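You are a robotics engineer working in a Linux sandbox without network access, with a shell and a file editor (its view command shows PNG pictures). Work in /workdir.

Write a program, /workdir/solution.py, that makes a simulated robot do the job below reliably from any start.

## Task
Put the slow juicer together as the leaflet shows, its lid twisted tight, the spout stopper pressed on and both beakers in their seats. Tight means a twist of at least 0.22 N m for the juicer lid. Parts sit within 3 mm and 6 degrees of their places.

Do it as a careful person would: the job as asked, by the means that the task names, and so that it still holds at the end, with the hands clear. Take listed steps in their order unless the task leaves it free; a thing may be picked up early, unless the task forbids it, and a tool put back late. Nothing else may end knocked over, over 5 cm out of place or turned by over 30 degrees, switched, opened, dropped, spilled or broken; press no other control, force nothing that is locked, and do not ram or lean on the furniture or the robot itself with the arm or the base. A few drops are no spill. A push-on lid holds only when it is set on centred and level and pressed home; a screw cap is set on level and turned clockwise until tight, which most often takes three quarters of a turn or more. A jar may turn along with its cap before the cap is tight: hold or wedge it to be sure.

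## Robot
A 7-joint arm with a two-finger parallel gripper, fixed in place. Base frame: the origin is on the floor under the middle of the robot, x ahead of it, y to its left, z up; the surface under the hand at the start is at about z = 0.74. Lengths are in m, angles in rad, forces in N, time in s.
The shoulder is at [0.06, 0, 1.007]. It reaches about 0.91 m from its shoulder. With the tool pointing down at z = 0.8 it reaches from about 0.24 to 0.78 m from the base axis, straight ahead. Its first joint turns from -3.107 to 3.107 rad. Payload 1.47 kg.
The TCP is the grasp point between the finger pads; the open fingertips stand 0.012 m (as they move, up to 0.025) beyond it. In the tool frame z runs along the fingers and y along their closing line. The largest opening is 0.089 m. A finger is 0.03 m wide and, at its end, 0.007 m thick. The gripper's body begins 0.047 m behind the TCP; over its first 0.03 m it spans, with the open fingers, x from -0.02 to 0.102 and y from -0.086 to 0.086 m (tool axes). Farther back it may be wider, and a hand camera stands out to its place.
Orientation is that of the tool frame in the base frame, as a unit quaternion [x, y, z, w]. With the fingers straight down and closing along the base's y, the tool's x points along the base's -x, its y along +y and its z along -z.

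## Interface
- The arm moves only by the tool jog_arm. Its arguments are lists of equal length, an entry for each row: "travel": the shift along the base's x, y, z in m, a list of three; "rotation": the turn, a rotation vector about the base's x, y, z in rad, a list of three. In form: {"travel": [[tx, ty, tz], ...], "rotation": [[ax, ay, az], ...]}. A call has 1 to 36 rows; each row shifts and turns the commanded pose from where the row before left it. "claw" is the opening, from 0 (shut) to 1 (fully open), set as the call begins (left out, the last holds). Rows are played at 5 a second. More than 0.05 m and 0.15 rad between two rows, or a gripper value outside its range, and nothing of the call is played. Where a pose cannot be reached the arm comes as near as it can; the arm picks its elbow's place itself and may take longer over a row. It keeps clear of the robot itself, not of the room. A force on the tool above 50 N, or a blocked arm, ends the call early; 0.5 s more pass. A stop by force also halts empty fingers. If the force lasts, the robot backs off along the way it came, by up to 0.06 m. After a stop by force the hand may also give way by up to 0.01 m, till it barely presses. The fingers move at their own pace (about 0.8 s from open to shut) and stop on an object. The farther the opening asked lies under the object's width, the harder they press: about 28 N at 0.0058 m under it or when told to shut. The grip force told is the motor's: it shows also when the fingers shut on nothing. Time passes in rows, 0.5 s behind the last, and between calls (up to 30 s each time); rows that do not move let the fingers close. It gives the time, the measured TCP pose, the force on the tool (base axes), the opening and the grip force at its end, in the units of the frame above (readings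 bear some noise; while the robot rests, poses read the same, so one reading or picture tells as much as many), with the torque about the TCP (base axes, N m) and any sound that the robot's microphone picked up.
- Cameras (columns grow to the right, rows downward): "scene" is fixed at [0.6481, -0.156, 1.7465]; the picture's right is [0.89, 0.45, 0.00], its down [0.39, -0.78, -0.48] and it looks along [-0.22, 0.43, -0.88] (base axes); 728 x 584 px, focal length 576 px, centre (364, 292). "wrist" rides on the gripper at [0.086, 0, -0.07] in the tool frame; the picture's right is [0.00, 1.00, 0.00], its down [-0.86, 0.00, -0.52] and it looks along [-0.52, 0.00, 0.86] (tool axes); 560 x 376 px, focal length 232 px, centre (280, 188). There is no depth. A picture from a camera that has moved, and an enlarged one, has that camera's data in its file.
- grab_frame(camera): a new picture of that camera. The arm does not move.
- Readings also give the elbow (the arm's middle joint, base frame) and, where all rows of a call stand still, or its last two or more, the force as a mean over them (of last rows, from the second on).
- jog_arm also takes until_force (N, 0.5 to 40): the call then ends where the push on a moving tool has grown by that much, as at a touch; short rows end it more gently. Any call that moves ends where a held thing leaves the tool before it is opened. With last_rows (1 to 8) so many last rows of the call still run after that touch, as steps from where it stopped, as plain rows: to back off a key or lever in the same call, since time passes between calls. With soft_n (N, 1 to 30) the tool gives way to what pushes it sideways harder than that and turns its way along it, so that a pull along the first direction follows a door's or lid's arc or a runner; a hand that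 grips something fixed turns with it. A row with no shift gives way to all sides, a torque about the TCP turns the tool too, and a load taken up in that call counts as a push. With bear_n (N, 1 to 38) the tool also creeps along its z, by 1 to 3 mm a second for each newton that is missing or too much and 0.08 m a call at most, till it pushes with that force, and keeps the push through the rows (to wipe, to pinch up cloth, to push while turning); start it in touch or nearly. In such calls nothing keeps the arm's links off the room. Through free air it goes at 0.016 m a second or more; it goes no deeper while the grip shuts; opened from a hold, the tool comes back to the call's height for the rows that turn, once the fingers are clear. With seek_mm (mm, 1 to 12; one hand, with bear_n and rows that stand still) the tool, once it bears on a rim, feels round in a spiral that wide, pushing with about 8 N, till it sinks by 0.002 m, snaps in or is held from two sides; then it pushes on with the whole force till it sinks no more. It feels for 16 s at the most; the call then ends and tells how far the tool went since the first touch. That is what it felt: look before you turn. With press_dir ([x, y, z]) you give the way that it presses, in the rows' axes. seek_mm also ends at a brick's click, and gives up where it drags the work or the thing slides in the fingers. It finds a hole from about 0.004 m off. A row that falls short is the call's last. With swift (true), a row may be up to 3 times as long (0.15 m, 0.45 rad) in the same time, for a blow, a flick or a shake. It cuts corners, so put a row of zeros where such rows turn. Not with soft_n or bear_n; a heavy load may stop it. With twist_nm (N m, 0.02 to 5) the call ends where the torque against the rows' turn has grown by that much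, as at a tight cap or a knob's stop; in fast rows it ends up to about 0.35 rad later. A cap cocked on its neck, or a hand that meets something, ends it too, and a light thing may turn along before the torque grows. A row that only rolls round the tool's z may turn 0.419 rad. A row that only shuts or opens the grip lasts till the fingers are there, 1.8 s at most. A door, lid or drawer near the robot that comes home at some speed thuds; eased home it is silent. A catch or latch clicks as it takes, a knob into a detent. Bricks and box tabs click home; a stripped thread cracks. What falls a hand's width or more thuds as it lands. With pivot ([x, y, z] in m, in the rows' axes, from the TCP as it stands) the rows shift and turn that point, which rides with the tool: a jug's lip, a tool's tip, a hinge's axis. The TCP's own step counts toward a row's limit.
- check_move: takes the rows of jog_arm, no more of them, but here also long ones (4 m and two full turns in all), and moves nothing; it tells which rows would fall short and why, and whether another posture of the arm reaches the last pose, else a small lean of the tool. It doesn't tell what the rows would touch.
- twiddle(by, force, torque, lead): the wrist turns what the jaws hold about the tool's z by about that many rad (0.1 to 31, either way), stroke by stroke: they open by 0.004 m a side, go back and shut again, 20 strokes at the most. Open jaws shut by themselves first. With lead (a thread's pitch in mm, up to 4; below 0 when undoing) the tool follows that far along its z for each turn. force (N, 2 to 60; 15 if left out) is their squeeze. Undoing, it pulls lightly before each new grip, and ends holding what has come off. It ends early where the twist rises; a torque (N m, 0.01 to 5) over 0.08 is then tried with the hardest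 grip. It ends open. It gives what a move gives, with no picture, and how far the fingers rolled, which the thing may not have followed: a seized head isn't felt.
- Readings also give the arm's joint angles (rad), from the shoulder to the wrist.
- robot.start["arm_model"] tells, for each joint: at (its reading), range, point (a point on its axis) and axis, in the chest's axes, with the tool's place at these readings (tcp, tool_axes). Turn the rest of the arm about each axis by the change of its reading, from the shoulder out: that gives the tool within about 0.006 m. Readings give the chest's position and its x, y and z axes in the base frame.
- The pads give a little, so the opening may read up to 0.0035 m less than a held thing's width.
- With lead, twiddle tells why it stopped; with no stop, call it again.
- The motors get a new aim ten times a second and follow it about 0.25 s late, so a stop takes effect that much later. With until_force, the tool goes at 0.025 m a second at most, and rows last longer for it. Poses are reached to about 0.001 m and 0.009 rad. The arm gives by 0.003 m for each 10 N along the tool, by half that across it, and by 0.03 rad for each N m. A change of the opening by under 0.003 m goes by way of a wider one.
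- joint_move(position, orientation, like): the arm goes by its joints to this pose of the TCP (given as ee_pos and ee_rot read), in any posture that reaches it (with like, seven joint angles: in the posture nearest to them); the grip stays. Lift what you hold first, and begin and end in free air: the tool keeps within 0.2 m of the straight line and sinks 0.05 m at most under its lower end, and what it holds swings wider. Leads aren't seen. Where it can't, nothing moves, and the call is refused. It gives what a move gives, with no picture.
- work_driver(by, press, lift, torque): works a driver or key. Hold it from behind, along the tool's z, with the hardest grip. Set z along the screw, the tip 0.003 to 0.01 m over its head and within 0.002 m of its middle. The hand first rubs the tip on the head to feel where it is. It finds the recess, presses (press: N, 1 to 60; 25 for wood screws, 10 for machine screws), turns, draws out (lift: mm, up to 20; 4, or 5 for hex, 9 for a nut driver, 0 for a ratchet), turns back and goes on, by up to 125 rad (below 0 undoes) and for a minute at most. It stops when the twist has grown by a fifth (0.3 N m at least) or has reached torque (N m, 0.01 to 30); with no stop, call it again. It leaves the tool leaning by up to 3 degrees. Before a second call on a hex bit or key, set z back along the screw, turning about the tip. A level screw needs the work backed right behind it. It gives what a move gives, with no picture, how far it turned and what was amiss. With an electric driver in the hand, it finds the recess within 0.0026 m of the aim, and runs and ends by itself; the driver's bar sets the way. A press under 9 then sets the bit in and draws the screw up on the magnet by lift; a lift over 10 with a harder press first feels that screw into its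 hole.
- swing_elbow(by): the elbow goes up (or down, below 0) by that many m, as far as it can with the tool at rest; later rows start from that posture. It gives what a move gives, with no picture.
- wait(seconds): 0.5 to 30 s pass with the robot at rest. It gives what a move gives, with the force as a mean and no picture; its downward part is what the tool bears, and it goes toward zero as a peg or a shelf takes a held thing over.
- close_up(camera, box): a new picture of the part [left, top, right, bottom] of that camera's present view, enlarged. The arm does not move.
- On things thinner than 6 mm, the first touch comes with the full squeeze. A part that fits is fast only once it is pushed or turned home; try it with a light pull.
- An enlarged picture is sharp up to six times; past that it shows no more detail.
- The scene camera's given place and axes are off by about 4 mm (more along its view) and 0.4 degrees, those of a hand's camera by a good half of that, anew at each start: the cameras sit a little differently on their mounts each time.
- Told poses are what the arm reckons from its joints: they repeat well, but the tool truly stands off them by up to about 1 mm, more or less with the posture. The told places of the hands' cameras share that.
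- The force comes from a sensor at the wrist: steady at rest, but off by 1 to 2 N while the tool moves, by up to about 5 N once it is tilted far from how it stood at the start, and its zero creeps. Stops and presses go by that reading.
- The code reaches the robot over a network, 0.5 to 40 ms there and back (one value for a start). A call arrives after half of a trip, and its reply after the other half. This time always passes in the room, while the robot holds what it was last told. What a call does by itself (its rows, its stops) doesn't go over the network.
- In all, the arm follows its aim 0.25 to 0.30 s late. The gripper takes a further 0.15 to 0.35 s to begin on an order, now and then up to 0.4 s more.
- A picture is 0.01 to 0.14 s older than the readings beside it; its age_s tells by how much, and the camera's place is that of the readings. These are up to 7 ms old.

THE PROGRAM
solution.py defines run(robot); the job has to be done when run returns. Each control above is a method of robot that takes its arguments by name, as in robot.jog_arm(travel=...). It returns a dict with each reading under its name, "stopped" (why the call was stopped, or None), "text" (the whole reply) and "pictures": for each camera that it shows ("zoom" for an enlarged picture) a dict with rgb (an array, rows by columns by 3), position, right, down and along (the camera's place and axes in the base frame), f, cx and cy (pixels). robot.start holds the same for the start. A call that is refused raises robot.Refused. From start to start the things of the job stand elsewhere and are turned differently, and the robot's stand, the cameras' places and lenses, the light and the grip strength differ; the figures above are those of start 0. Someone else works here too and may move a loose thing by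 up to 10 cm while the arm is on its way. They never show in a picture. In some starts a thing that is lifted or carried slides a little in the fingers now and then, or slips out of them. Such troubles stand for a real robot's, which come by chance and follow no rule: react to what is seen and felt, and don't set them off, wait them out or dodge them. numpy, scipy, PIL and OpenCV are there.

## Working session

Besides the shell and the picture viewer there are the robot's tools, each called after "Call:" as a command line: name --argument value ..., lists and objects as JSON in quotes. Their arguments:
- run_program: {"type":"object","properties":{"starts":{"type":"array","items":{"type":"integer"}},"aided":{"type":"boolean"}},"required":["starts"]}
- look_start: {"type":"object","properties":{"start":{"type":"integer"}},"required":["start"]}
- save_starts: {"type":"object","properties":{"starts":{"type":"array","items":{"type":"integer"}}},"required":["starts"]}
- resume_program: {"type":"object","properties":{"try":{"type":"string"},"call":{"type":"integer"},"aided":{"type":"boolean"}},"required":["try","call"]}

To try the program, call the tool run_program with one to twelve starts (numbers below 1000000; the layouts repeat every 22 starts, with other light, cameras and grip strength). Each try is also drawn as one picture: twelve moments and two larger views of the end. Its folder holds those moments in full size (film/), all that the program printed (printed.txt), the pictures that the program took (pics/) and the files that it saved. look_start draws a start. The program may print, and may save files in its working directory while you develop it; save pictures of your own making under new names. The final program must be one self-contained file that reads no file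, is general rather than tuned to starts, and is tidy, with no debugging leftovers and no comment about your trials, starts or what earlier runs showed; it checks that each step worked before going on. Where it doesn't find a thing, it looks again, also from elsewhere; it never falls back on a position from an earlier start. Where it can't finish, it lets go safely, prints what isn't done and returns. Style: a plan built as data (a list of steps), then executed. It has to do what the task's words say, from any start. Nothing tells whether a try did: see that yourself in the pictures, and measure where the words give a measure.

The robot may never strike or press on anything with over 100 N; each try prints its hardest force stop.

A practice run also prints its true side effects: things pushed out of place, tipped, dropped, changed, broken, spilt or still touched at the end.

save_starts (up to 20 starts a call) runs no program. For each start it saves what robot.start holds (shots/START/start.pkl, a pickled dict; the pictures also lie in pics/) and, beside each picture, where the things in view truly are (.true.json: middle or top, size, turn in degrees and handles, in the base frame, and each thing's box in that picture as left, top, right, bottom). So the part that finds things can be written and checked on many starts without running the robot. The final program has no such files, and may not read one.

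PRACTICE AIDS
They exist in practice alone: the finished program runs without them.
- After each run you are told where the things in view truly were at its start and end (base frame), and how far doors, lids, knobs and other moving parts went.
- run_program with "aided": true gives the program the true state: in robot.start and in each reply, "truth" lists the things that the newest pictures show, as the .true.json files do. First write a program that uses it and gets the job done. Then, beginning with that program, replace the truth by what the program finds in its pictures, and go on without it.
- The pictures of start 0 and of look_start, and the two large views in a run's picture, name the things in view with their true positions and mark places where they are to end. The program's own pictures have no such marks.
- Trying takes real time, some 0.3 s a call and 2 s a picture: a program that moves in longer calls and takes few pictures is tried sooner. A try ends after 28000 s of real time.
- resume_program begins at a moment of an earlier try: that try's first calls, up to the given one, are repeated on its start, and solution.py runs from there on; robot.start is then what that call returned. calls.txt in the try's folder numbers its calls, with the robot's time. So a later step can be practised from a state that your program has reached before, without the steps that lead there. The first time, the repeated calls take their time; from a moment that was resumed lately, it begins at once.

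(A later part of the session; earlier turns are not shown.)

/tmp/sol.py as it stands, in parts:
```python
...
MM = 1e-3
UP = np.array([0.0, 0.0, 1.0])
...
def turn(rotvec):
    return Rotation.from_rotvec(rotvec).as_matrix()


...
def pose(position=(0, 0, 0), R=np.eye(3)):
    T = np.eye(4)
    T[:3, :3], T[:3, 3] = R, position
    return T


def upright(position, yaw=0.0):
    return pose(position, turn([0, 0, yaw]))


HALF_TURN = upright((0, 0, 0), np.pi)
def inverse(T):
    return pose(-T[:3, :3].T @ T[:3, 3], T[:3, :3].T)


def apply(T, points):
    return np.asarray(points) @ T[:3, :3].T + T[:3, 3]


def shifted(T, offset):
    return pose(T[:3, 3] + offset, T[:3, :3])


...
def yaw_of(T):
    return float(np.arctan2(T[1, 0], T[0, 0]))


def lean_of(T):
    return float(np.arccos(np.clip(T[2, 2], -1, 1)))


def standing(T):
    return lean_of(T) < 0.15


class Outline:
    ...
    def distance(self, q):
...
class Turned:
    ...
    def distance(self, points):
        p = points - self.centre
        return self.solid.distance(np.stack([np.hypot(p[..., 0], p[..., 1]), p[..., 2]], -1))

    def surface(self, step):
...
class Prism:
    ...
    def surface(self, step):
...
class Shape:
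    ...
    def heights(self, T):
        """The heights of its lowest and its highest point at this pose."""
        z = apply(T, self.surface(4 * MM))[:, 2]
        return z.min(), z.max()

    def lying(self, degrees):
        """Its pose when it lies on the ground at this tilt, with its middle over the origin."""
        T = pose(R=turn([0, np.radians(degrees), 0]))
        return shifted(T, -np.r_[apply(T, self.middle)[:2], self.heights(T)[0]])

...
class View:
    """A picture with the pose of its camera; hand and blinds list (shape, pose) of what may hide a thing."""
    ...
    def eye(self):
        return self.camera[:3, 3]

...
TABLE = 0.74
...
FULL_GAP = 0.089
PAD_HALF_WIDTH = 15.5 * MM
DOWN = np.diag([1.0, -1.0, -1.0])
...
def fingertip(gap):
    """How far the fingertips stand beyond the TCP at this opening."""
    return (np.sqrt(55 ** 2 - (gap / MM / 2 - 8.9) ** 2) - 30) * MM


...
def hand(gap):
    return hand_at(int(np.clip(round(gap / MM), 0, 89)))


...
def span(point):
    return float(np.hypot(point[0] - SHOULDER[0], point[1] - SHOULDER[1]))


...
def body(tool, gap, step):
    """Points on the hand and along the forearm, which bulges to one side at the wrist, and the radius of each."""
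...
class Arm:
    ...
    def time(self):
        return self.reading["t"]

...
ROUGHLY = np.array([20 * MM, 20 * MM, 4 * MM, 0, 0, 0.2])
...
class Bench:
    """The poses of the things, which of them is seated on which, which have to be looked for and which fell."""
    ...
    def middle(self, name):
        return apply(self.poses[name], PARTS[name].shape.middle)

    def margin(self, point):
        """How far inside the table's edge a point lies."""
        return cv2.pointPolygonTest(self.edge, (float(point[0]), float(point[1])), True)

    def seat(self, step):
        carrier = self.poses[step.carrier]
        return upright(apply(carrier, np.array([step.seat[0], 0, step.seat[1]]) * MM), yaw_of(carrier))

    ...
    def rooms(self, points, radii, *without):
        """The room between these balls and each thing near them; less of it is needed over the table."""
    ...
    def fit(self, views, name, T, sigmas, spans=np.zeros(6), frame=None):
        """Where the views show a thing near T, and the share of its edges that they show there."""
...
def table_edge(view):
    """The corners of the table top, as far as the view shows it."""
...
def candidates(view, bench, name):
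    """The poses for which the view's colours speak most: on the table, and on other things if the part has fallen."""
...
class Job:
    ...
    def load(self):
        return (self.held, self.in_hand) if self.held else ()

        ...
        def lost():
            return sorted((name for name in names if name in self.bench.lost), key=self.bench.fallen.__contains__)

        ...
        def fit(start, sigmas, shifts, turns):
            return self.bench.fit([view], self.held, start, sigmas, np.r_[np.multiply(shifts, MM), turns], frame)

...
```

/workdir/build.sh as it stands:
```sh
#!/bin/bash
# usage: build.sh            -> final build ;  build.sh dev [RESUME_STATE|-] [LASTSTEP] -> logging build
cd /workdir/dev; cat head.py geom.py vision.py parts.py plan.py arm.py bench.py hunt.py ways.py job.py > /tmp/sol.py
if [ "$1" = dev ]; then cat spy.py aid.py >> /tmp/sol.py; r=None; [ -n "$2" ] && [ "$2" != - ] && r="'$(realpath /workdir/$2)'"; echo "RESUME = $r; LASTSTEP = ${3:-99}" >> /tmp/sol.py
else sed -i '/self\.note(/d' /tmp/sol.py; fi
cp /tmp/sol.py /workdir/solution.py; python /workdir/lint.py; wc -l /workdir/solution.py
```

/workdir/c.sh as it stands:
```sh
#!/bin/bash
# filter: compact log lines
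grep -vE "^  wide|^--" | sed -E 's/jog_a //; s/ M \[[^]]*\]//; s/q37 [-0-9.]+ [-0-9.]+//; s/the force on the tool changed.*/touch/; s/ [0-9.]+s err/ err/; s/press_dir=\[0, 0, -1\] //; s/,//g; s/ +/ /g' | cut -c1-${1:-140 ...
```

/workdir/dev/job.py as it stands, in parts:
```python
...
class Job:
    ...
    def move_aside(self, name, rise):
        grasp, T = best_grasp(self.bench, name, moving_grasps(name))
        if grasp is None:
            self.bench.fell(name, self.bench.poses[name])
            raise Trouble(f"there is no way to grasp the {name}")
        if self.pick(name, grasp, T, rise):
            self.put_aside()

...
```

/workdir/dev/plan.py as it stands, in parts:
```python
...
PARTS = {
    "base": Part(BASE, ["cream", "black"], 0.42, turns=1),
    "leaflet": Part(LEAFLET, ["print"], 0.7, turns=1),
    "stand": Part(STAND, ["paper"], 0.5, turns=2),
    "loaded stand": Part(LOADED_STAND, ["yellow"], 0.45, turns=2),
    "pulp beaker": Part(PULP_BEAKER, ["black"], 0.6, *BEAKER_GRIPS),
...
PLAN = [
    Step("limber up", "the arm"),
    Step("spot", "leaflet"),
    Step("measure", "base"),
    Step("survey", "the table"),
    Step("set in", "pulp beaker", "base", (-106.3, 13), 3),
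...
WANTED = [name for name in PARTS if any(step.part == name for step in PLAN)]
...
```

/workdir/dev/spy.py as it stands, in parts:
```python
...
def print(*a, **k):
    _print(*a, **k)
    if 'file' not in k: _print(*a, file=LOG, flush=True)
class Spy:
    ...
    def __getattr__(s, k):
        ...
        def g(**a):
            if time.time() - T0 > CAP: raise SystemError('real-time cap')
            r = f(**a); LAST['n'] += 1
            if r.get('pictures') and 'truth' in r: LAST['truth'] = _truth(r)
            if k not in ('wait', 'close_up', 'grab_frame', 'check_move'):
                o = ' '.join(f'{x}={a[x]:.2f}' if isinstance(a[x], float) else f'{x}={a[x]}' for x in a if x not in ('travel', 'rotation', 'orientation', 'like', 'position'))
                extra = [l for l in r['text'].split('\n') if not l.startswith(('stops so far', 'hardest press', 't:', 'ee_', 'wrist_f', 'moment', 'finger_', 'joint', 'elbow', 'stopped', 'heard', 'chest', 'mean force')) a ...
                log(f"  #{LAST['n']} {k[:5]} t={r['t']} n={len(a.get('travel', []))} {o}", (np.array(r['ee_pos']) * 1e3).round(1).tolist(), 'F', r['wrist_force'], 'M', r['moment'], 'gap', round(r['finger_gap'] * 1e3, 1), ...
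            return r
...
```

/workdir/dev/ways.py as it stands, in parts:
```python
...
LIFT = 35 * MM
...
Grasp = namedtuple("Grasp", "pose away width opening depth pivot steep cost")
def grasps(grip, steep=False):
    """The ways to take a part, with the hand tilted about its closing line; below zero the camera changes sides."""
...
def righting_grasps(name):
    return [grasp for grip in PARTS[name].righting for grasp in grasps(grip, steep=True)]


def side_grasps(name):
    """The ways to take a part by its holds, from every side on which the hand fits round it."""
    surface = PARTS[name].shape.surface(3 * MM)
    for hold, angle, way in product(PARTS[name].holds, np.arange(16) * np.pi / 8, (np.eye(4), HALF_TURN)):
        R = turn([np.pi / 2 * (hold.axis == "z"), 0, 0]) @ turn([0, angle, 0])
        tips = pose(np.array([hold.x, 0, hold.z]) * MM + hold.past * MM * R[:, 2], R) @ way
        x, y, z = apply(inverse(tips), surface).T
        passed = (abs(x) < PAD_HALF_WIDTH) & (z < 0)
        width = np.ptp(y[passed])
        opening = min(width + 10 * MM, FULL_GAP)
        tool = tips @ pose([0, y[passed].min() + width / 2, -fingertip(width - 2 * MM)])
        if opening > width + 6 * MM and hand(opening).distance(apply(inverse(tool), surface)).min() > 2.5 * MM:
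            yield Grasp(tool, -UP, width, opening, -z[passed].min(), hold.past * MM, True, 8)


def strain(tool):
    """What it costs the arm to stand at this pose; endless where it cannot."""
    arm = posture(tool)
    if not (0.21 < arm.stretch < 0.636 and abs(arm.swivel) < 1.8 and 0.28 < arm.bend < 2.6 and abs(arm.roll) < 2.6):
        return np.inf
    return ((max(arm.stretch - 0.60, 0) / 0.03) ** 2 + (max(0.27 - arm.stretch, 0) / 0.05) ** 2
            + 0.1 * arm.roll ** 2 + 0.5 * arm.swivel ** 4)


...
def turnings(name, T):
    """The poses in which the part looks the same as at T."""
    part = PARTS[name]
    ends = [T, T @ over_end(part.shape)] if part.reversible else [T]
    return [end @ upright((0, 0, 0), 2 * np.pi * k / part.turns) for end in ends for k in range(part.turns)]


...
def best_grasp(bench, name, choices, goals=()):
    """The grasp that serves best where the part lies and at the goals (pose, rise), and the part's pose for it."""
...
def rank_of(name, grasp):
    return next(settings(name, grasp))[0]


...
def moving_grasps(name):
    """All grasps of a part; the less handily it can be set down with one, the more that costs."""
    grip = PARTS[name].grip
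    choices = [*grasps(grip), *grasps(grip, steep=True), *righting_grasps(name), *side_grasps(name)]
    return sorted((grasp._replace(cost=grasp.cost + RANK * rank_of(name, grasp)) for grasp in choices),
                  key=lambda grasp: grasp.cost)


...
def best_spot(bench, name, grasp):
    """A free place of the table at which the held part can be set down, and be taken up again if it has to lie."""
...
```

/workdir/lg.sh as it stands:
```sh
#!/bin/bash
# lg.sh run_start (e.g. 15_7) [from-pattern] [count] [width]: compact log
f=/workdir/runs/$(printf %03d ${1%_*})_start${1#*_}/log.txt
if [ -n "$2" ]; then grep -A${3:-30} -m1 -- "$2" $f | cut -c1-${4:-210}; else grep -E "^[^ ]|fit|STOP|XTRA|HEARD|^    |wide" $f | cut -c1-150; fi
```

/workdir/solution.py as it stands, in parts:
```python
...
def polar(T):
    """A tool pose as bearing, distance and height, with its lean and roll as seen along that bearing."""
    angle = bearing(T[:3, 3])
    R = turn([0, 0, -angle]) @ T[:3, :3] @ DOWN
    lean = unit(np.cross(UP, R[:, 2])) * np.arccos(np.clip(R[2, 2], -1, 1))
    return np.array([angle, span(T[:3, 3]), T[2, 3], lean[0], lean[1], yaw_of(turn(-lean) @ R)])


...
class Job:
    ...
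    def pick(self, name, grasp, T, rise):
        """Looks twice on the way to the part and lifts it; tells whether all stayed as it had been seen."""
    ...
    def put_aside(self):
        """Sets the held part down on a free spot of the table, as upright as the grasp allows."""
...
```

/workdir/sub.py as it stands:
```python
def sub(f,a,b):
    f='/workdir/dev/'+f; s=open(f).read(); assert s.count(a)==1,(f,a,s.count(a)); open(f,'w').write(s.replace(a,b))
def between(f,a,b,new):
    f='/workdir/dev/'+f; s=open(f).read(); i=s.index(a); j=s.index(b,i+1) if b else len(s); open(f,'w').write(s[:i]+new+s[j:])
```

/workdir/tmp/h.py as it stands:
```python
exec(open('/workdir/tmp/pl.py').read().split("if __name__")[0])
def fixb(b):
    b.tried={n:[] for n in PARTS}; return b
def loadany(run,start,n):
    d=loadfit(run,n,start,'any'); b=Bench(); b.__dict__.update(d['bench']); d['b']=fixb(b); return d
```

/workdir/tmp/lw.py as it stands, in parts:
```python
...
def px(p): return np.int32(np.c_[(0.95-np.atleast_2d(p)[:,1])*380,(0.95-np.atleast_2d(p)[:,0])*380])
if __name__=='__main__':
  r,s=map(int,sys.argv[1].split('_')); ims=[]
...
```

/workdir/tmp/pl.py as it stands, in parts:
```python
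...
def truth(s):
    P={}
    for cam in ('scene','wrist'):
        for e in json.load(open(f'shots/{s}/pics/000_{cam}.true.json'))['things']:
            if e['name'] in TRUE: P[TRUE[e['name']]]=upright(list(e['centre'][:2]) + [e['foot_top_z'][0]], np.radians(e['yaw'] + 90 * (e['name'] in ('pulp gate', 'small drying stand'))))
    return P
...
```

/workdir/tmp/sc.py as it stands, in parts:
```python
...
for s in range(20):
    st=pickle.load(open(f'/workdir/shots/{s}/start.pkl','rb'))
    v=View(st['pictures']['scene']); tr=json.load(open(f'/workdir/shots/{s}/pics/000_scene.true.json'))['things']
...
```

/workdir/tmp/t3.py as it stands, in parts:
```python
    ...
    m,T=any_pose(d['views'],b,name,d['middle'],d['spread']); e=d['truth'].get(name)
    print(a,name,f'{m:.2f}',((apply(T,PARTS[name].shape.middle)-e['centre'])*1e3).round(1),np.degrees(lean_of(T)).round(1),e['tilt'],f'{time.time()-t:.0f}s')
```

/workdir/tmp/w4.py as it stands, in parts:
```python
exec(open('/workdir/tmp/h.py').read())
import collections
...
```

```bash
cd /workdir; sed -n 204,208p runs/026_start69/calls.txt | cut -c1-120; ./build.sh dev runs/026_start69/state9.pkl 9
```

```text
204 340.4 s jog_arm
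205 344.5 s jog_arm
206 345.9 s jog_arm
207 349.9 s jog_arm
208 350.9 s wait
2076 /workdir/solution.py
```

Call:
resume_program --try "026_start69" --call 206 --aided true

```text
start 69: the program ran to its end; ended at 689 s after 188 calls; force stops 0; side effects: none; picture: runs/027_start69/film.png
truly, at the start (base frame, m): juicer base middle [0.476, 0.466, 0.815], turned -55.0 degrees; juice beaker middle [0.205, 0.647, 0.78], turned 111.0 degrees; pulp beaker middle [0.754, -0.008, 0.78], turned -64.0 degrees; juice sieve middle [0.318, 0.384, 0.755], turned 131.0 degrees; juicer bowl middle [0.326, 0.738, 0.767], turned -32.0 degrees; pulp gate middle [0.419, 0.201, 0.762], turned -29.0 degrees; sealing ring middle [0.551, 0.198, 0.746], turned -63.0 degrees; wiper cage middle [0.741, 0.236, 0.773], turned -163.0 degrees; strainer basket middle [0.622, 0.145, 0.781], turned -150.0 degrees; juicer auger middle [0.621, 0.301, 0.782], turned -55.0 degrees; feed hopper middle [0.007, 0.66, 0.76], turned 113.0 degrees; food pusher middle [0.459, 0.268, 0.783], turned -54.0 degrees; spout stopper middle [0.394, 0.299, 0.75], turned -170.0 degrees; juicer lid middle [0.165, 0.461, 0.79], turned -61.0 degrees; small drying stand middle [0.419, 0.201, 0.746], turned -29.0 degrees
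truly, at the end (base frame, m): juicer base middle [0.414, 0.519, 0.815], turned -54.0 degrees; juice beaker middle [0.476, 0.433, 0.793], turned -3.0 degrees; pulp beaker middle [0.352, 0.605, 0.793], turned 61.0 degrees; juice sieve middle [0.476, 0.433, 0.83], turned 137.0 degrees; juicer bowl middle [0.415, 0.517, 0.882], turned -54.0 degrees; pulp gate middle [0.362, 0.59, 0.877], turned -144.0 degrees; sealing ring middle [0.551, 0.198, 0.746], turned -63.0 degrees; wiper cage middle [0.741, 0.236, 0.773], turned -163.0 degrees; strainer basket middle [0.622, 0.145, 0.781], turned -150.0 degrees; juicer auger middle [0.621, 0.301, 0.782], turned -55.0 degrees; feed hopper middle [0.007, 0.66, 0.76], turned 113.0 degrees; food pusher middle [0.459, 0.268, 0.783], turned -54.0 degrees; spout stopper middle [0.464, 0.45, 0.881], turned -62.0 degrees; juicer lid middle [0.165, 0.461, 0.79], turned -61.0 degrees; slow juicer leaflet middle [0.688, 0.6, 0.873], turned -54.0 degrees; small drying stand middle [0.418, 0.201, 0.746], turned -29.0 degrees
The juicer is put together.
real 661
```

```bash
cd /workdir; ./lg.sh 27_69 "== 9" 700 250 | ./c.sh 150 | grep -vE "swing|loaded|#[0-9]+ t=[0-9.]+ n=[0-9]+ (claw=1.00 )?\[[^]]*\] F [^]]*\] gap [0-9.]+ 0.[0-9] $" | cut -c1-140 | head -60
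```

```text
== 9 set in gate call 194 346.9 276
 #195 t=349.3 n=8 claw=0.43 [415.8 197.7 891.4] F [-0.1 0.1 0.0] gap 38.0 0.1 
 fit1 gate 0.58 d [8.6 -6.2 0.0] [0.0 0.0 -0.2] at [427.4 205.2 4.0] err [70.4 -168.8 20.0] tilt 90/0.0 yaw -1.0/60.3
 #199 t=354.4 n=4 until_force=8 [425.4 202.7 821.5] F [0.2 0.0 -0.3] gap 38.0 0.1 
 fit2 gate 0.40 d [4.0 -0.1 0.0] [0.0 0.0 -0.0] at [429.6 208.7 4.0] err [72.6 -165.3 20.0] tilt 90/0.0 yaw -1.0/60.3
 #217 t=383.0 n=17 claw=0.43 [416.4 202.4 891.3] F [-0.2 0.0 -0.2] gap 38.0 0.1 
 fit23 gate 0.41 d [-7.1 9.9 0.0] [0.0 0.0 -2.4] at [418.0 212.3 4.0] err [61.0 -161.7 20.0] tilt 90/0.0 yaw -1.0/-30.3
 #236 t=412.4 n=29 claw=0.43 [417.9 200.8 889.4] F [0.2 0.3 -0.1] gap 38.0 0.0 
 fit48 gate 0.37 d [11.1 -4.2 0.0] [0.0 0.0 0.1] at [409.1 192.7 4.0] err [52.1 -181.3 20.0] tilt 90/0.0 yaw -1.0/-119.7
 #255 t=444.8 n=29 claw=0.43 [426.0 198.1 892.9] F [-0.2 -0.2 -0.2] gap 38.0 0.0 
 fit73 gate 0.47 d [-8.3 -8.4 -0.0] [0.0 0.0 0.6] at [431.5 203.8 4.0] err [74.5 -170.2 20.0] tilt 90/0.0 yaw -1.0/151.2
 any158 gate merit 1.35 at [358. 374. 2.] tilt 90.0 err [ 1.3 -0.1 0. ] true tilt 90
 #320 t=573.6 n=36 claw=0.40 [355.3 358.4 894.7] F [-0.2 0.1 -0.3] gap 36.5 0.0 
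 #321 t=574.8 n=3 claw=0.40 [356.8 355.9 894.6] F [0.0 0.3 -0.3] gap 36.5 0.2 
 fit159 gate 0.83 d [0.0 -0.2 0.4] [-0.4 -0.0 0.0] at [358.4 391.6 2.0] err [1.2 -0.4 -0.0] tilt 90/90.0 yaw -1.0/179.3
 #325 t=581.2 n=5 until_force=8 [356.6 333.4 805.0] F [0.0 0.3 -0.1] gap 36.5 0.0 
 fit160 gate 0.99 d [-0.1 0.1 -0.5] [-0.3 -0.0 0.0] at [358.7 392.4 2.1] err [1.4 0.4 0.1] tilt 90/90.0 yaw -1.0/179.2
 #330 t=585.4 n=8 until_force=5 [358.1 355.2 770.3] F [-0.1 0.1 0.1] gap 36.5 0.1 
 #331 t=586.8 n=1 claw=0.00 [358.2 355.2 770.4] F [0.2 0.3 0.3] gap 25.8 28.2 
 #332 t=587.9 n=3 [357.5 355.7 806.3] F [0.3 0.1 0.2] gap 25.8 27.6 
 #333 t=594.8 n=27 [145.1 630.8 847.7] F [0.1 0.5 -0.1] gap 25.8 28.3 
 fit161 gate 0.99 d [0.5 0.0 3.4] [-0.0 0.0 -0.0] at [170.5 640.6 66.6] err [0.5 -0.4 -4.4] tilt 180/0.1 yaw 114.0/22.7
 fit162 gate 1.00 d [-0.2 0.0 1.4] [-0.2 0.4 -0.3] at [170.1 640.4 68.7] err [-0.1 -0.6 -2.3] tilt 180/0.6 yaw 114.0/22.9
 #337 t=600.3 n=4 until_force=8 [144.7 630.2 796.8] F [0.1 0.2 -0.2] gap 25.8 27.5 
 #338 t=603.1 n=10 until_force=4 [144.9 630.6 777.6] F [-0.1 0.0 0.6] gap 25.8 27.6 STOP row 10: touch
 #339 t=604.2 n=1 claw=0.40 [144.9 630.6 777.5] F [-0.1 0.1 0.0] gap 35.7 0.1 
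 any163 gate merit 1.81 at [171. 641. 18.] tilt 0.0 err [ 1.3 -0.1 0. ] true tilt 180
 #354 t=651.7 n=26 claw=0.43 [168.0 639.6 892.0] F [0.1 0.0 -0.3] gap 38.4 0.0 
 fit164 gate 0.97 d [-0.2 0.5 -0.1] [-0.0 0.0 0.2] at [171.0 641.3 -0.1] err [1.0 0.3 -0.1] tilt 180/0.0 yaw 114.0/23.5
 #358 t=656.8 n=4 until_force=8 [167.2 639.8 817.7] F [0.0 0.2 0.1] gap 38.4 0.0 
 fit165 gate 0.93 d [0.0 -0.3 -0.1] [0.0 -0.0 -0.2] at [171.1 641.1 -0.2] err [1.1 0.1 -0.2] tilt 180/0.0 yaw 114.0/23.3
 #363 t=660.6 n=6 until_force=5 [167.5 640.3 788.5] F [-0.2 0.0 -0.2] gap 38.4 0.2 
 #364 t=662.0 n=1 claw=0.00 [167.5 640.3 788.4] F [0.0 0.0 0.0] gap 25.8 27.8 
 #365 t=663.1 n=3 [167.2 639.8 823.8] F [0.0 0.0 -0.5] gap 25.8 27.8 
 #366 t=670.3 n=30 [365.3 586.6 949.7] F [0.2 0.1 -0.1] gap 25.8 27.6 
 fit166 gate 0.90 d [-0.0 -0.0 4.4] [0.0 -0.0 0.0] at [364.3 589.2 156.9] err [1.2 -0.8 -1.1] tilt 180/0.2 yaw -144.0/125.7
 fit167 gate 0.91 d [-1.8 -0.0 7.0] [0.1 0.2 -0.1] at [365.2 587.8 154.4] err [2.2 -2.2 -3.6] tilt 180/0.2 yaw -144.0/125.7
 fit168 base 0.77 d [0.1 -0.0 0.2] [-0.0 -0.0 0.0] at [414.6 518.4 -0.3] err [0.6 -0.6 0.2] tilt 0/0.0 yaw -54.0/-54.4
 #369 t=673.8 n=2 until_force=8 [365.2 586.6 934.4] F [0.4 0.1 -0.1] gap 25.8 27.9 
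 fit169 gate 0.84 d [0.0 0.0 0.3] [-0.0 0.0 0.0] at [363.9 589.2 141.4] err [0.9 -0.9 -1.6] tilt 180/0.2 yaw -144.0/125.7
 fit170 gate 0.92 d [0.0 -0.0 0.1] [-0.1 0.4 0.1] at [363.8 589.4 141.6] err [0.8 -0.8 -1.4] tilt 180/0.5 yaw -144.0/125.6
 fit171 bowl 0.40 d [0.3 -0.5 0.3] [0.0 0.0 0.6] at [414.3 518.0 114.8] err [0.5 -1.6 0.3] tilt 0/0.0 yaw -54.0/-53.7
 #372 t=676.5 n=1 [364.7 585.7 935.6] F [0.1 0.1 -0.2] gap 25.8 27.8 
 #373 t=679.7 n=13 until_force=4 [365.0 586.3 911.2] F [0.2 0.1 0.9] gap 25.8 28.2 STOP row 13: touch
 lowered -0.97
 #374 t=681.1 n=1 claw=0.43 [365.0 586.3 911.3] F [0.2 0.2 0.1] gap 38.0 0.2 
 fit172 gate 0.54 d [0.0 -0.3 -2.4] [0.5 -0.1 0.0] at [363.1 588.1 116.5] err [1.2 -1.8 -2.5] tilt 180/0.5 yaw -144.0/126.4
 seated [ 0. -0.29 -2.37] lean 0.5 share 0.54
 fit173 gate 0.62 d [0.6 -0.7 -1.0] [0.6 -0.4 -1.6] at [363.1 588.9 117.8] err [1.3 -1.1 -1.2] tilt 180/0.7 yaw -144.0/124.7
 seated [ 0.63 -0.71 -1.03] lean 0.7 share 0.62
The juicer is put together.
real 661
```

```bash
cd /workdir; cat > tmp/mc.py <<'E'
import os; os.environ['OMP_NUM_THREADS']='1'; os.environ['OPENBLAS_NUM_THREADS']='1'
exec(open('/workdir/tmp/h.py').read())
cv2.setNumThreads(1)
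def scene(s,k,rng):
    st=pickle.load(open(f'shots/{s}/start.pkl','rb')); b=Bench(); b.edge=table_edge(View(st['pictures']['scene'])); b.poses=truth(s); b.lost=set(WANTED)-set(b.poses)
    if 'leaflet' not in b.poses:
        v=View(st['pictures']['scene']); T=max((b.fit([v],'leaflet',g,ROUGHLY,np.array([.05,.05,0,0,0,.25])) for g in candidates(v,b,'leaflet')[:4]),key=itemgetter(1))[0]; b.poses['leaflet']=upright(np.r_[T[:2,3],TABLE],yaw_of(T)); b.lost.discard('leaflet')
    for p in PLAN[4:k]:
        b.poses[p.part]=b.seat(p); b.carriers[p.part]=p.carrier; b.lost.discard(p.part)
    return b
def sample_drop(b,step,rng):
    name=step.part; part=PARTS[name]; sh=part.shape
    for _ in range(300):
        tilts=[t for t in part.tilts if t%180]; u=rng.random()
        tilt=0 if u<0.35 and name!='gate' else 180 if u<0.42 and 180 in part.tilts else rng.choice(tilts)
        p=b.poses[name][:3,3]+rng.random()*(b.seat(step)-b.poses[name])[:3,3]+rng.normal(size=3)*(0.06 if tilt else 0.025)
        T=upright((p[0],p[1],TABLE),rng.uniform(0,7))@sh.lying(tilt)
        if name=='gate' and rng.random()<0.15: T=upright((p[0],p[1],TABLE+.013),rng.uniform(0,7))@pose(R=turn([np.pi/2,0,0]))
        sk=apply(T,sh.surface(5*MM))
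        if b.margin(p)>0.02 and b.rooms(sk,np.zeros(len(sk)),name,'table').min()>1*MM: return T,tilt
def chain(b,step,rng):
    name=step.part; part=PARTS[name]; rise=step.entry*MM+5*MM; log=[]
    for _ in range(6):
        ch=grasps(part.grip) if standing(b.poses[name]) else righting_grasps(name) if part.rest else []
        g,T=best_grasp(b,name,ch,[(b.seat(step),rise)])
        if g: return 'OK',log
        g,T=best_grasp(b,name,moving_grasps(name))
        if g is None: return 'NOGRASP',log
        b.tried[name].append(T@g.pose)
        try: spot=best_spot(b,name,g)
        except Trouble: return 'NOSPOT',log
        ok=any(abs(lean_of(spot)-np.radians(t))<0.05 for t in part.tilts)
        if not ok: spot=upright(np.r_[apply(spot,part.shape.middle)[:2],TABLE],rng.uniform(0,7))@part.shape.lying(rng.choice([t for t in part.tilts if t%180]))
        log.append(f'r{rank_of(name,g)}>{np.degrees(lean_of(spot)):.0f}'+'!'*(not ok)); b.poses[name]=spot
    return 'LOOP',log
def case(seed):
    rng=np.random.default_rng(seed); ks=[k for k,p in enumerate(PLAN) if p.entry]
    s=int(rng.integers(20)); k=ks[seed%len(ks)]; b=scene(s,k,rng); step=PLAN[k]
    if step.part not in b.poses: return None
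    T,tilt=sample_drop(b,step,rng); b.poses[step.part]=T
    return s,b,step,tilt,rng
if __name__=='__main__':
  for seed in range(*map(int,sys.argv[1:4])):
    c=case(seed)
    if not c: continue
    s,b,step,tilt,rng=c; m=b.middle(step.part); loc=apply(inverse(b.poses['base']),m); t=time.time()
    r,log=chain(b,step,rng)
    print(seed,r,s,step.part,tilt,f'span {span(m):.2f} base-local {loc[0]*1e3:.0f} {loc[1]*1e3:.0f}',*log,f'{time.time()-t:.0f}s',flush=True)
E
(timeout 560 python tmp/mc.py 0 400 2 > tmp/mc0.txt 2>&1 &) ; timeout 560 python tmp/mc.py 1 400 2 > tmp/mc1.txt 2>&1; cat tmp/mc[01].txt | awk '{print $2}' | sort | uniq -c; grep -hv " OK " tmp/mc[01].txt | head -50
```

```text
      2 LOOP
     18 NOGRASP
    240 OK
4 NOGRASP 14 stopper 90 span 0.50 base-local 184 -35 2s
16 NOGRASP 10 bowl 50 span 0.92 base-local 421 -230 1s
18 NOGRASP 17 gate 90 span 0.56 base-local -126 -97 1s
122 LOOP 17 gate 90 span 0.44 base-local 99 -82 r2>90 r2>90 r2>90 r2>90 r2>90 r2>90 8s
134 NOGRASP 15 stopper 90 span 0.45 base-local 136 -96 2s
160 NOGRASP 1 stopper 90 span 0.64 base-local -17 87 2s
174 NOGRASP 7 gate 90 span 0.57 base-local -26 -89 1s
188 NOGRASP 8 ring 90 span 0.74 base-local 14 108 10s
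200 NOGRASP 0 gate 90 span 0.47 base-local -162 150 1s
226 NOGRASP 17 gate 90 span 0.51 base-local -61 -103 2s
238 NOGRASP 13 stopper 90 span 0.62 base-local 206 -8 2s
17 NOGRASP 14 stopper 90 span 0.72 base-local -43 164 0s
69 NOGRASP 1 stopper 90 span 0.47 base-local 77 -93 2s
95 NOGRASP 8 stopper 90 span 0.53 base-local 74 -98 2s
109 NOGRASP 11 gate 90 span 0.48 base-local -182 -51 1s
175 NOGRASP 14 ring 90 span 0.66 base-local 154 124 8s
211 LOOP 3 bowl 180 span 0.79 base-local -261 65 r3>180 r3>180 r3>180 r3>180 r3>180 r3>180 61s
213 NOGRASP 3 gate 90 span 0.73 base-local -19 99 1s
225 NOGRASP 17 stopper 90 span 0.39 base-local 38 -180 1s
241 NOGRASP 8 cage 90 span 0.77 base-local 52 135 4s
```

```bash
cd /workdir; cat > tmp/mc2.py <<'E'
exec(open('/workdir/tmp/mc.py').read().split("if __name__=='__main__':\n  for seed")[0])
import collections
for seed in map(int,sys.argv[1:]):
    s,b,step,tilt,rng=case(seed); name=step.part; why=collections.Counter(); best={}
    for g in moving_grasps(name):
        for T in turnings(name,b.poses[name]):
            tool=T@g.pose
            if tool[2,2]>=-0.3 or hand(g.opening).heights(tool)[0]<=TABLE: continue
            if not np.isfinite(max(strain(tool),strain(shifted(tool,LIFT*UP)))): why['strain']+=1; continue
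            pts,rad=body(tool,g.opening,5*MM); pts=np.concatenate([pts+z*UP for z in (0,.035,.08,.11)]); rad=np.tile(rad,4)
            d={o:(PARTS[o].shape.distance(apply(inverse(b.poses[o]),pts))-rad).min() for o in b.poses if o!=name}
            hit=tuple(sorted({('J' if o in('base',*b.carriers) else o) for o in d if d[o]<1*MM}))
            why[hit]+=1; best[hit]=max(best.get(hit,-1),min(d.values()))
    print(seed,name,{'+'.join(k) if k!='strain' else k:(v,round(float(best.get(k,0))*1e3)) for k,v in why.most_common(5)},flush=True)
E
python tmp/mc2.py 4 18 122 134 160 174 188 200 226 > tmp/a.txt & python tmp/mc2.py 238 17 69 95 109 175 213 225 241 > tmp/b.txt; wait; cat tmp/a.txt tmp/b.txt | tr -d "'"
```

```text
4 stopper {J+basket: (36, -3), strain: (25, 0), basket+pusher: (8, -4), basket: (3, -4)}
18 gate {strain: (21, 0), lid: (8, -4), J: (4, -13), J+lid: (1, -9)}
122 gate {J: (16, -8), : (12, 3), strain: (4, 0)}
134 stopper {strain: (28, 0), J: (28, 1), auger+pusher: (6, -1), J+stand: (4, -5), J+gate+stand: (3, -23)}
160 stopper {J: (47, -4), strain: (25, 0)}
174 gate {strain: (21, 0), J: (13, -30)}
188 ring {strain: (366, 0), J: (174, -17), J+basket: (2, -31)}
200 gate {strain: (19, 0), pusher: (14, -2), basket+pusher: (1, -11)}
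226 gate {J: (24, 1), J+lid: (4, -14), lid: (4, -11)}
238 stopper {basket: (43, -3), J+basket: (16, -4), strain: (7, 0), basket+cage: (4, -2), J+cage: (2, -4)}
17 stopper {strain: (71, 0), J: (1, -10)}
69 stopper {J: (53, -3), strain: (19, 0)}
95 stopper {J: (53, -4), strain: (19, 0)}
109 gate {strain: (19, 0), J+lid: (6, -3), lid: (5, -3), J: (4, -3)}
175 ring {strain: (357, 0), cage: (124, -1), J+cage: (28, -1), J: (15, 1), cage+leaflet: (14, -1)}
213 gate {strain: (25, 0), J: (9, -37)}
225 stopper {stand: (48, 0), strain: (16, 0), gate+stand: (8, -4)}
241 cage {strain: (503, 0), J: (63, -4)}
```

```bash
cd /workdir; cat > tmp/e1.py <<'E'
from sub import *
sub('ways.py', '''    """The ways to take a part by its holds, from every side on which the hand fits round it."""
    surface = PARTS[name].shape.surface(3 * MM)
    for hold, angle, way in product(PARTS[name].holds, np.arange(16) * np.pi / 8, (np.eye(4), HALF_TURN)):
        R = turn([np.pi / 2 * (hold.axis == "z"), 0, 0]) @ turn([0, angle, 0])
        tips = pose(np.array([hold.x, 0, hold.z]) * MM + hold.past * MM * R[:, 2], R) @ way
''', '''    """The ways to take a part by its holds, from every side on which the hand fits round it.

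    A small part may be taken askew: the fingers turn it as they close.
    """
    surface = PARTS[name].shape.surface(3 * MM)
    skews = (0, -0.26, 0.26, -0.52, 0.52, 0.78) if PARTS[name].shape.radius < 0.03 else (0,)
    for hold, angle, skew, way in product(PARTS[name].holds, np.arange(16) * np.pi / 8, skews, (0, np.pi)):
        R = turn([np.pi / 2 * (hold.axis == "z"), 0, 0]) @ turn([0, angle, 0])
        tips = pose(np.array([hold.x, 0, hold.z]) * MM + hold.past * MM * R[:, 2], R) @ upright((0, 0, 0), way + skew)
''')
sub('ways.py', 'hold.past * MM, True, 8)', 'hold.past * MM, True, 8 + 60 * abs(skew))')
E
PYTHONPATH=. python tmp/e1.py; cat > tmp/mc3.py <<'E'
exec(open('/workdir/tmp/mc.py').read().split("if __name__=='__main__':\n  for seed")[0])
for seed in map(int,sys.argv[1:]):
    s,b,step,tilt,rng=case(seed); t=time.time(); print(seed,step.part,*chain(b,step,rng),f'{time.time()-t:.0f}s',flush=True)
E
python tmp/mc3.py 4 18 122 134 160 174 188 200 226 > tmp/a.txt & python tmp/mc3.py 238 17 69 95 109 175 213 225 > tmp/b.txt; wait; cat tmp/a.txt tmp/b.txt | tr -d "'"
```

```text
4 stopper NOGRASP [] 10s
18 gate OK [r1>90, r0>0] 4s
122 gate LOOP [r2>90, r2>90, r2>90, r2>90, r2>90, r2>90] 7s
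134 stopper OK [r1>90, r0>0] 7s
160 stopper NOGRASP [] 10s
174 gate NOGRASP [] 4s
188 ring NOGRASP [] 42s
200 gate NOGRASP [] 2s
226 gate OK [r2>90!, r0>0] 5s
238 stopper OK [r1>90, r0>0] 9s
17 stopper NOGRASP [] 0s
69 stopper OK [r1>90, r0>0] 11s
95 stopper NOGRASP [] 12s
109 gate OK [r1>90] 5s
175 ring OK [r1>90, r0>0] 23s
213 gate NOGRASP [] 1s
225 stopper NOGRASP [] 6s
```

```bash
cd /workdir; cat > tmp/e1.py <<'E'
from sub import *
between('ways.py', 'def side_grasps(', 'def strain(', '''def fitted_grasps(shape, tips, pivot, cost):
    """The grasps with the fingertips at this pose in the part's frame, if the hand fits round the part there."""
    surface = shape.surface(3 * MM)
    x, y, z = apply(inverse(tips), surface).T
    passed = (abs(x) < PAD_HALF_WIDTH) & (z < 0)
    width = np.ptp(y[passed])
    opening = min(width + 10 * MM, FULL_GAP)
    for way in (np.eye(4), HALF_TURN):
        tool = tips @ pose([0, y[passed].min() + width / 2, -fingertip(width - 2 * MM)]) @ way
        if opening > width + 6 * MM and hand(opening).distance(apply(inverse(tool), surface)).min() > 2.5 * MM:
            yield Grasp(tool, -UP, width, opening, -z[passed].min(), pivot, True, cost)


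def side_grasps(name):
    """The ways to take a part by its holds, from every side."""
    for hold, angle in product(PARTS[name].holds, np.arange(16) * np.pi / 8):
        R = turn([np.pi / 2 * (hold.axis == "z"), 0, 0]) @ turn([0, angle, 0])
        tips = pose(np.array([hold.x, 0, hold.z]) * MM + hold.past * MM * R[:, 2], R)
        yield from fitted_grasps(PARTS[name].shape, tips, hold.past * MM, 8)


def skew_grasps(name, T):
    """The ways to take a small part at this pose from any side, even askew, with a corner of the pads at its foot."""
    shape = PARTS[name].shape
    low, high = shape.heights(T)
    foot = np.r_[apply(T, shape.middle)[:2], max(low + 1 * MM, (low + high) / 2 - 8 * MM)]
    for tilt, yaw in product(np.radians([0, 10, 20, 30, 45]), np.arange(24) * np.pi / 12 if shape.radius < 0.03 else []):
        corner = upright(foot, yaw) @ pose([-4 * MM if tilt else -PAD_HALF_WIDTH, 0, 0], turn([0, -tilt, 0]) @ DOWN)
        yield from fitted_grasps(shape, inverse(T) @ corner @ pose([PAD_HALF_WIDTH, 0, 0]), 3 * MM, 3 * tilt)


''')
sub('job.py', '''        grasp, T = best_grasp(self.bench, name, moving_grasps(name))
        if grasp is None:
''', '''        grasp, T = best_grasp(self.bench, name, moving_grasps(name))
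        if grasp is None:
            grasp, T = best_grasp(self.bench, name, skew_grasps(name, self.bench.poses[name]))
        if grasp is None:
''')
E
PYTHONPATH=. python tmp/e1.py; sed -i "s/        if g is None: return 'NOGRASP',log/        if g is None: g,T=best_grasp(b,name,skew_grasps(name,b.poses[name])); log.append('skew')\n        if g is None: return 'NOGRASP',log/" tmp/mc.py
python tmp/mc3.py 4 18 134 160 174 188 200 226 > tmp/a.txt & python tmp/mc3.py 238 17 69 95 109 175 213 225 > tmp/b.txt; wait; cat tmp/a.txt tmp/b.txt | tr -d "'"
```

```text
4 stopper NOGRASP [skew] 10s
18 gate OK [skew, r1>90, r0>0] 11s
134 stopper OK [skew, r1>90, r0>0] 8s
160 stopper NOGRASP [skew] 9s
174 gate OK [skew, r1>90, r0>0] 15s
188 ring NOGRASP [skew] 32s
200 gate OK [skew, r1>90] 8s
226 gate LOOP [skew, r2>87, r2>90, r2>90, r2>90, r2>90, r2>90] 13s
238 stopper NOGRASP [skew] 10s
17 stopper OK [skew, r1>90, r0>0] 4s
69 stopper OK [skew, r1>90, r0>0] 15s
95 stopper OK [skew, r1>90, r0>0] 15s
109 gate OK [skew, r1>90] 11s
175 ring OK [skew, r1>90, r0>0] 17s
213 gate NOGRASP [skew] 6s
225 stopper OK [skew, r1>90, r0>0] 9s
```

```bash
cd /workdir; cat > tmp/e1.py <<'E'
from sub import *
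between('ways.py', '''    foot = np.r_[apply(T, shape.middle)[:2], max(low + 1''', 'def strain(', '''    foot = np.r_[apply(T, shape.middle)[:2], max(low + 1 * MM, (low + high) / 2 - 8 * MM)]
    for tilt, yaw in product(np.radians([0, 10, 20, 30, 45]), np.arange(24) * np.pi / 12):
        back = np.clip(0.3 * (high - foot[2]) / np.tan(tilt + 1e-3), 4 * MM, PAD_HALF_WIDTH)
        corner = inverse(T) @ upright(foot, yaw) @ pose([-back, 0, 0], turn([0, -tilt, 0]) @ DOWN)
        yield from fitted_grasps(shape, corner @ pose([PAD_HALF_WIDTH, 0, 0]), 3 * MM, 3 * tilt)


''')
sub('job.py', '''        if grasp is None:
            grasp, T = best_grasp(self.bench, name, skew''', '''        if grasp is None and PARTS[name].shape.radius < 0.03:
            grasp, T = best_grasp(self.bench, name, skew''')
E
PYTHONPATH=. python tmp/e1.py; cat dev/drop.py; grep -h "^== 8" runs/026_start{61,63,66,67}/log.txt
```

```text
# practice harness: lets parts fall on purpose so that the recovery can be tested
_fetch = Job.fetch
def _dropfetch(self, step):
    _fetch(self, step)
    if step.part not in DROPS: return
    share = DROPS.pop(step.part); rng = LAST['rng']; name = step.part
    _, home = best_pose(self.bench, name, self.grasp._replace(pose=inverse(self.in_hand)), turnings(name, self.bench.seat(step)), step.entry * MM)
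    def travel(goal, floor=CEILING, **how):
        way = best_way(self.bench, self.arm.aim, goal, self.arm.gap, (self.held, self.in_hand), floor)
        k = int(np.clip(share * len(way) - 2, 1, len(way) - 1))
        self.arm.follow(way[:k]); log('DROPPED', name, k, 'of', len(way))
        self.arm.follow(way[k:k + 5], claw=min(1, (self.grasp.opening + 0.004) / FULL_GAP))
    self.travel = travel
    try: self.hover(home @ inverse(self.in_hand), max(home[2, 3] + step.entry * MM + 0.025, TABLE + 0.1))
    finally: del self.travel
    self.grasp = self.grasp._replace(width=0.2)
    raise Trouble('dropped on purpose')
Job.fetch = _dropfetch
_carry2 = carry_out
_exam = Job.examinations
def _shortexam(self, *a):
    if self.arm.time > LAST['began'] + PATIENCE: raise Trouble('out of patience')
    return _exam(self, *a)
Job.examinations = _shortexam; PATIENCE = 550
_said = set(); _print2 = print
def print(*a, **k):
    if 'file' in k or a not in _said: _print2(*a, **k)
    else: log(*a)
    if 'file' not in k: _said.add(a)
def carry_out(job, step, errors):
    LAST['began'] = job.arm.time
    ok = _carry2(job, step, errors)
    if not ok and step.part in ('pulp beaker', 'sieve', 'stopper', 'gate', 'ring', 'cage', 'auger'):
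        print('GAVE UP', step.part)
        try: job.recover(False)
        except errors: return False
        return True
    return ok
_run2 = run
def run(robot):
    rng = LAST['rng'] = np.random.default_rng([SEED, int(np.asarray(robot.start['pictures']['scene']['rgb'], int).sum())])
    names = [s.part for s in PLAN if s.action in ('set in', 'press on')]
    DROPS.update({str(n): round(rng.uniform(*SHARE), 2) for n in rng.choice(ONLY or names, COUNT, replace=False)})
    log('DROPS', DROPS)
    _run2(robot)
DROPS = {}
== 8 press on stopper call 163 266.4 525
== 8 press on stopper call 145 235.8 481
== 8 press on stopper call 160 265.0 536
== 8 press on stopper call 154 244.6 495
```

```bash
cd /workdir; cat > dev/small.py <<'E'

# practice harness: drops the small parts twice each and prefers skew grasps on the first go
class Twice(dict):
    def pop(s, k):
        v = s[k]; LAST['skew'] = k
        if (k, 2) in LAST: del s[k]
        else: LAST[k, 2] = 1; s[k] = round(LAST['rng'].uniform(0.5, 1.1), 2)
        return v
DROPS = Twice()
_aside = Job.move_aside
def _skewaside(self, name, rise):
    if LAST.pop('skew', None) == name and LAST['rng'].random() < 0.6:
        gs = [g._replace(cost=LAST['rng'].uniform(0, 30)) for g in skew_grasps(name, self.bench.poses[name])]
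        grasp, T = best_grasp(self.bench, name, sorted(gs, key=lambda g: g.cost))
        if grasp is not None:
            log('SKEW', name, round(grasp.width * 1e3, 1), polar(T @ grasp.pose).round(2))
            if self.pick(name, grasp, T, rise): self.put_aside()
            return
    _aside(self, name, rise)
Job.move_aside = _skewaside
E
./build.sh dev - 10; cat dev/drop.py dev/small.py >> solution.py; echo "SEED=5; SHARE=(0.15,0.8); COUNT=3; ONLY=['stopper','gate','ring']" >> solution.py
```

```text
2095 /workdir/solution.py
```

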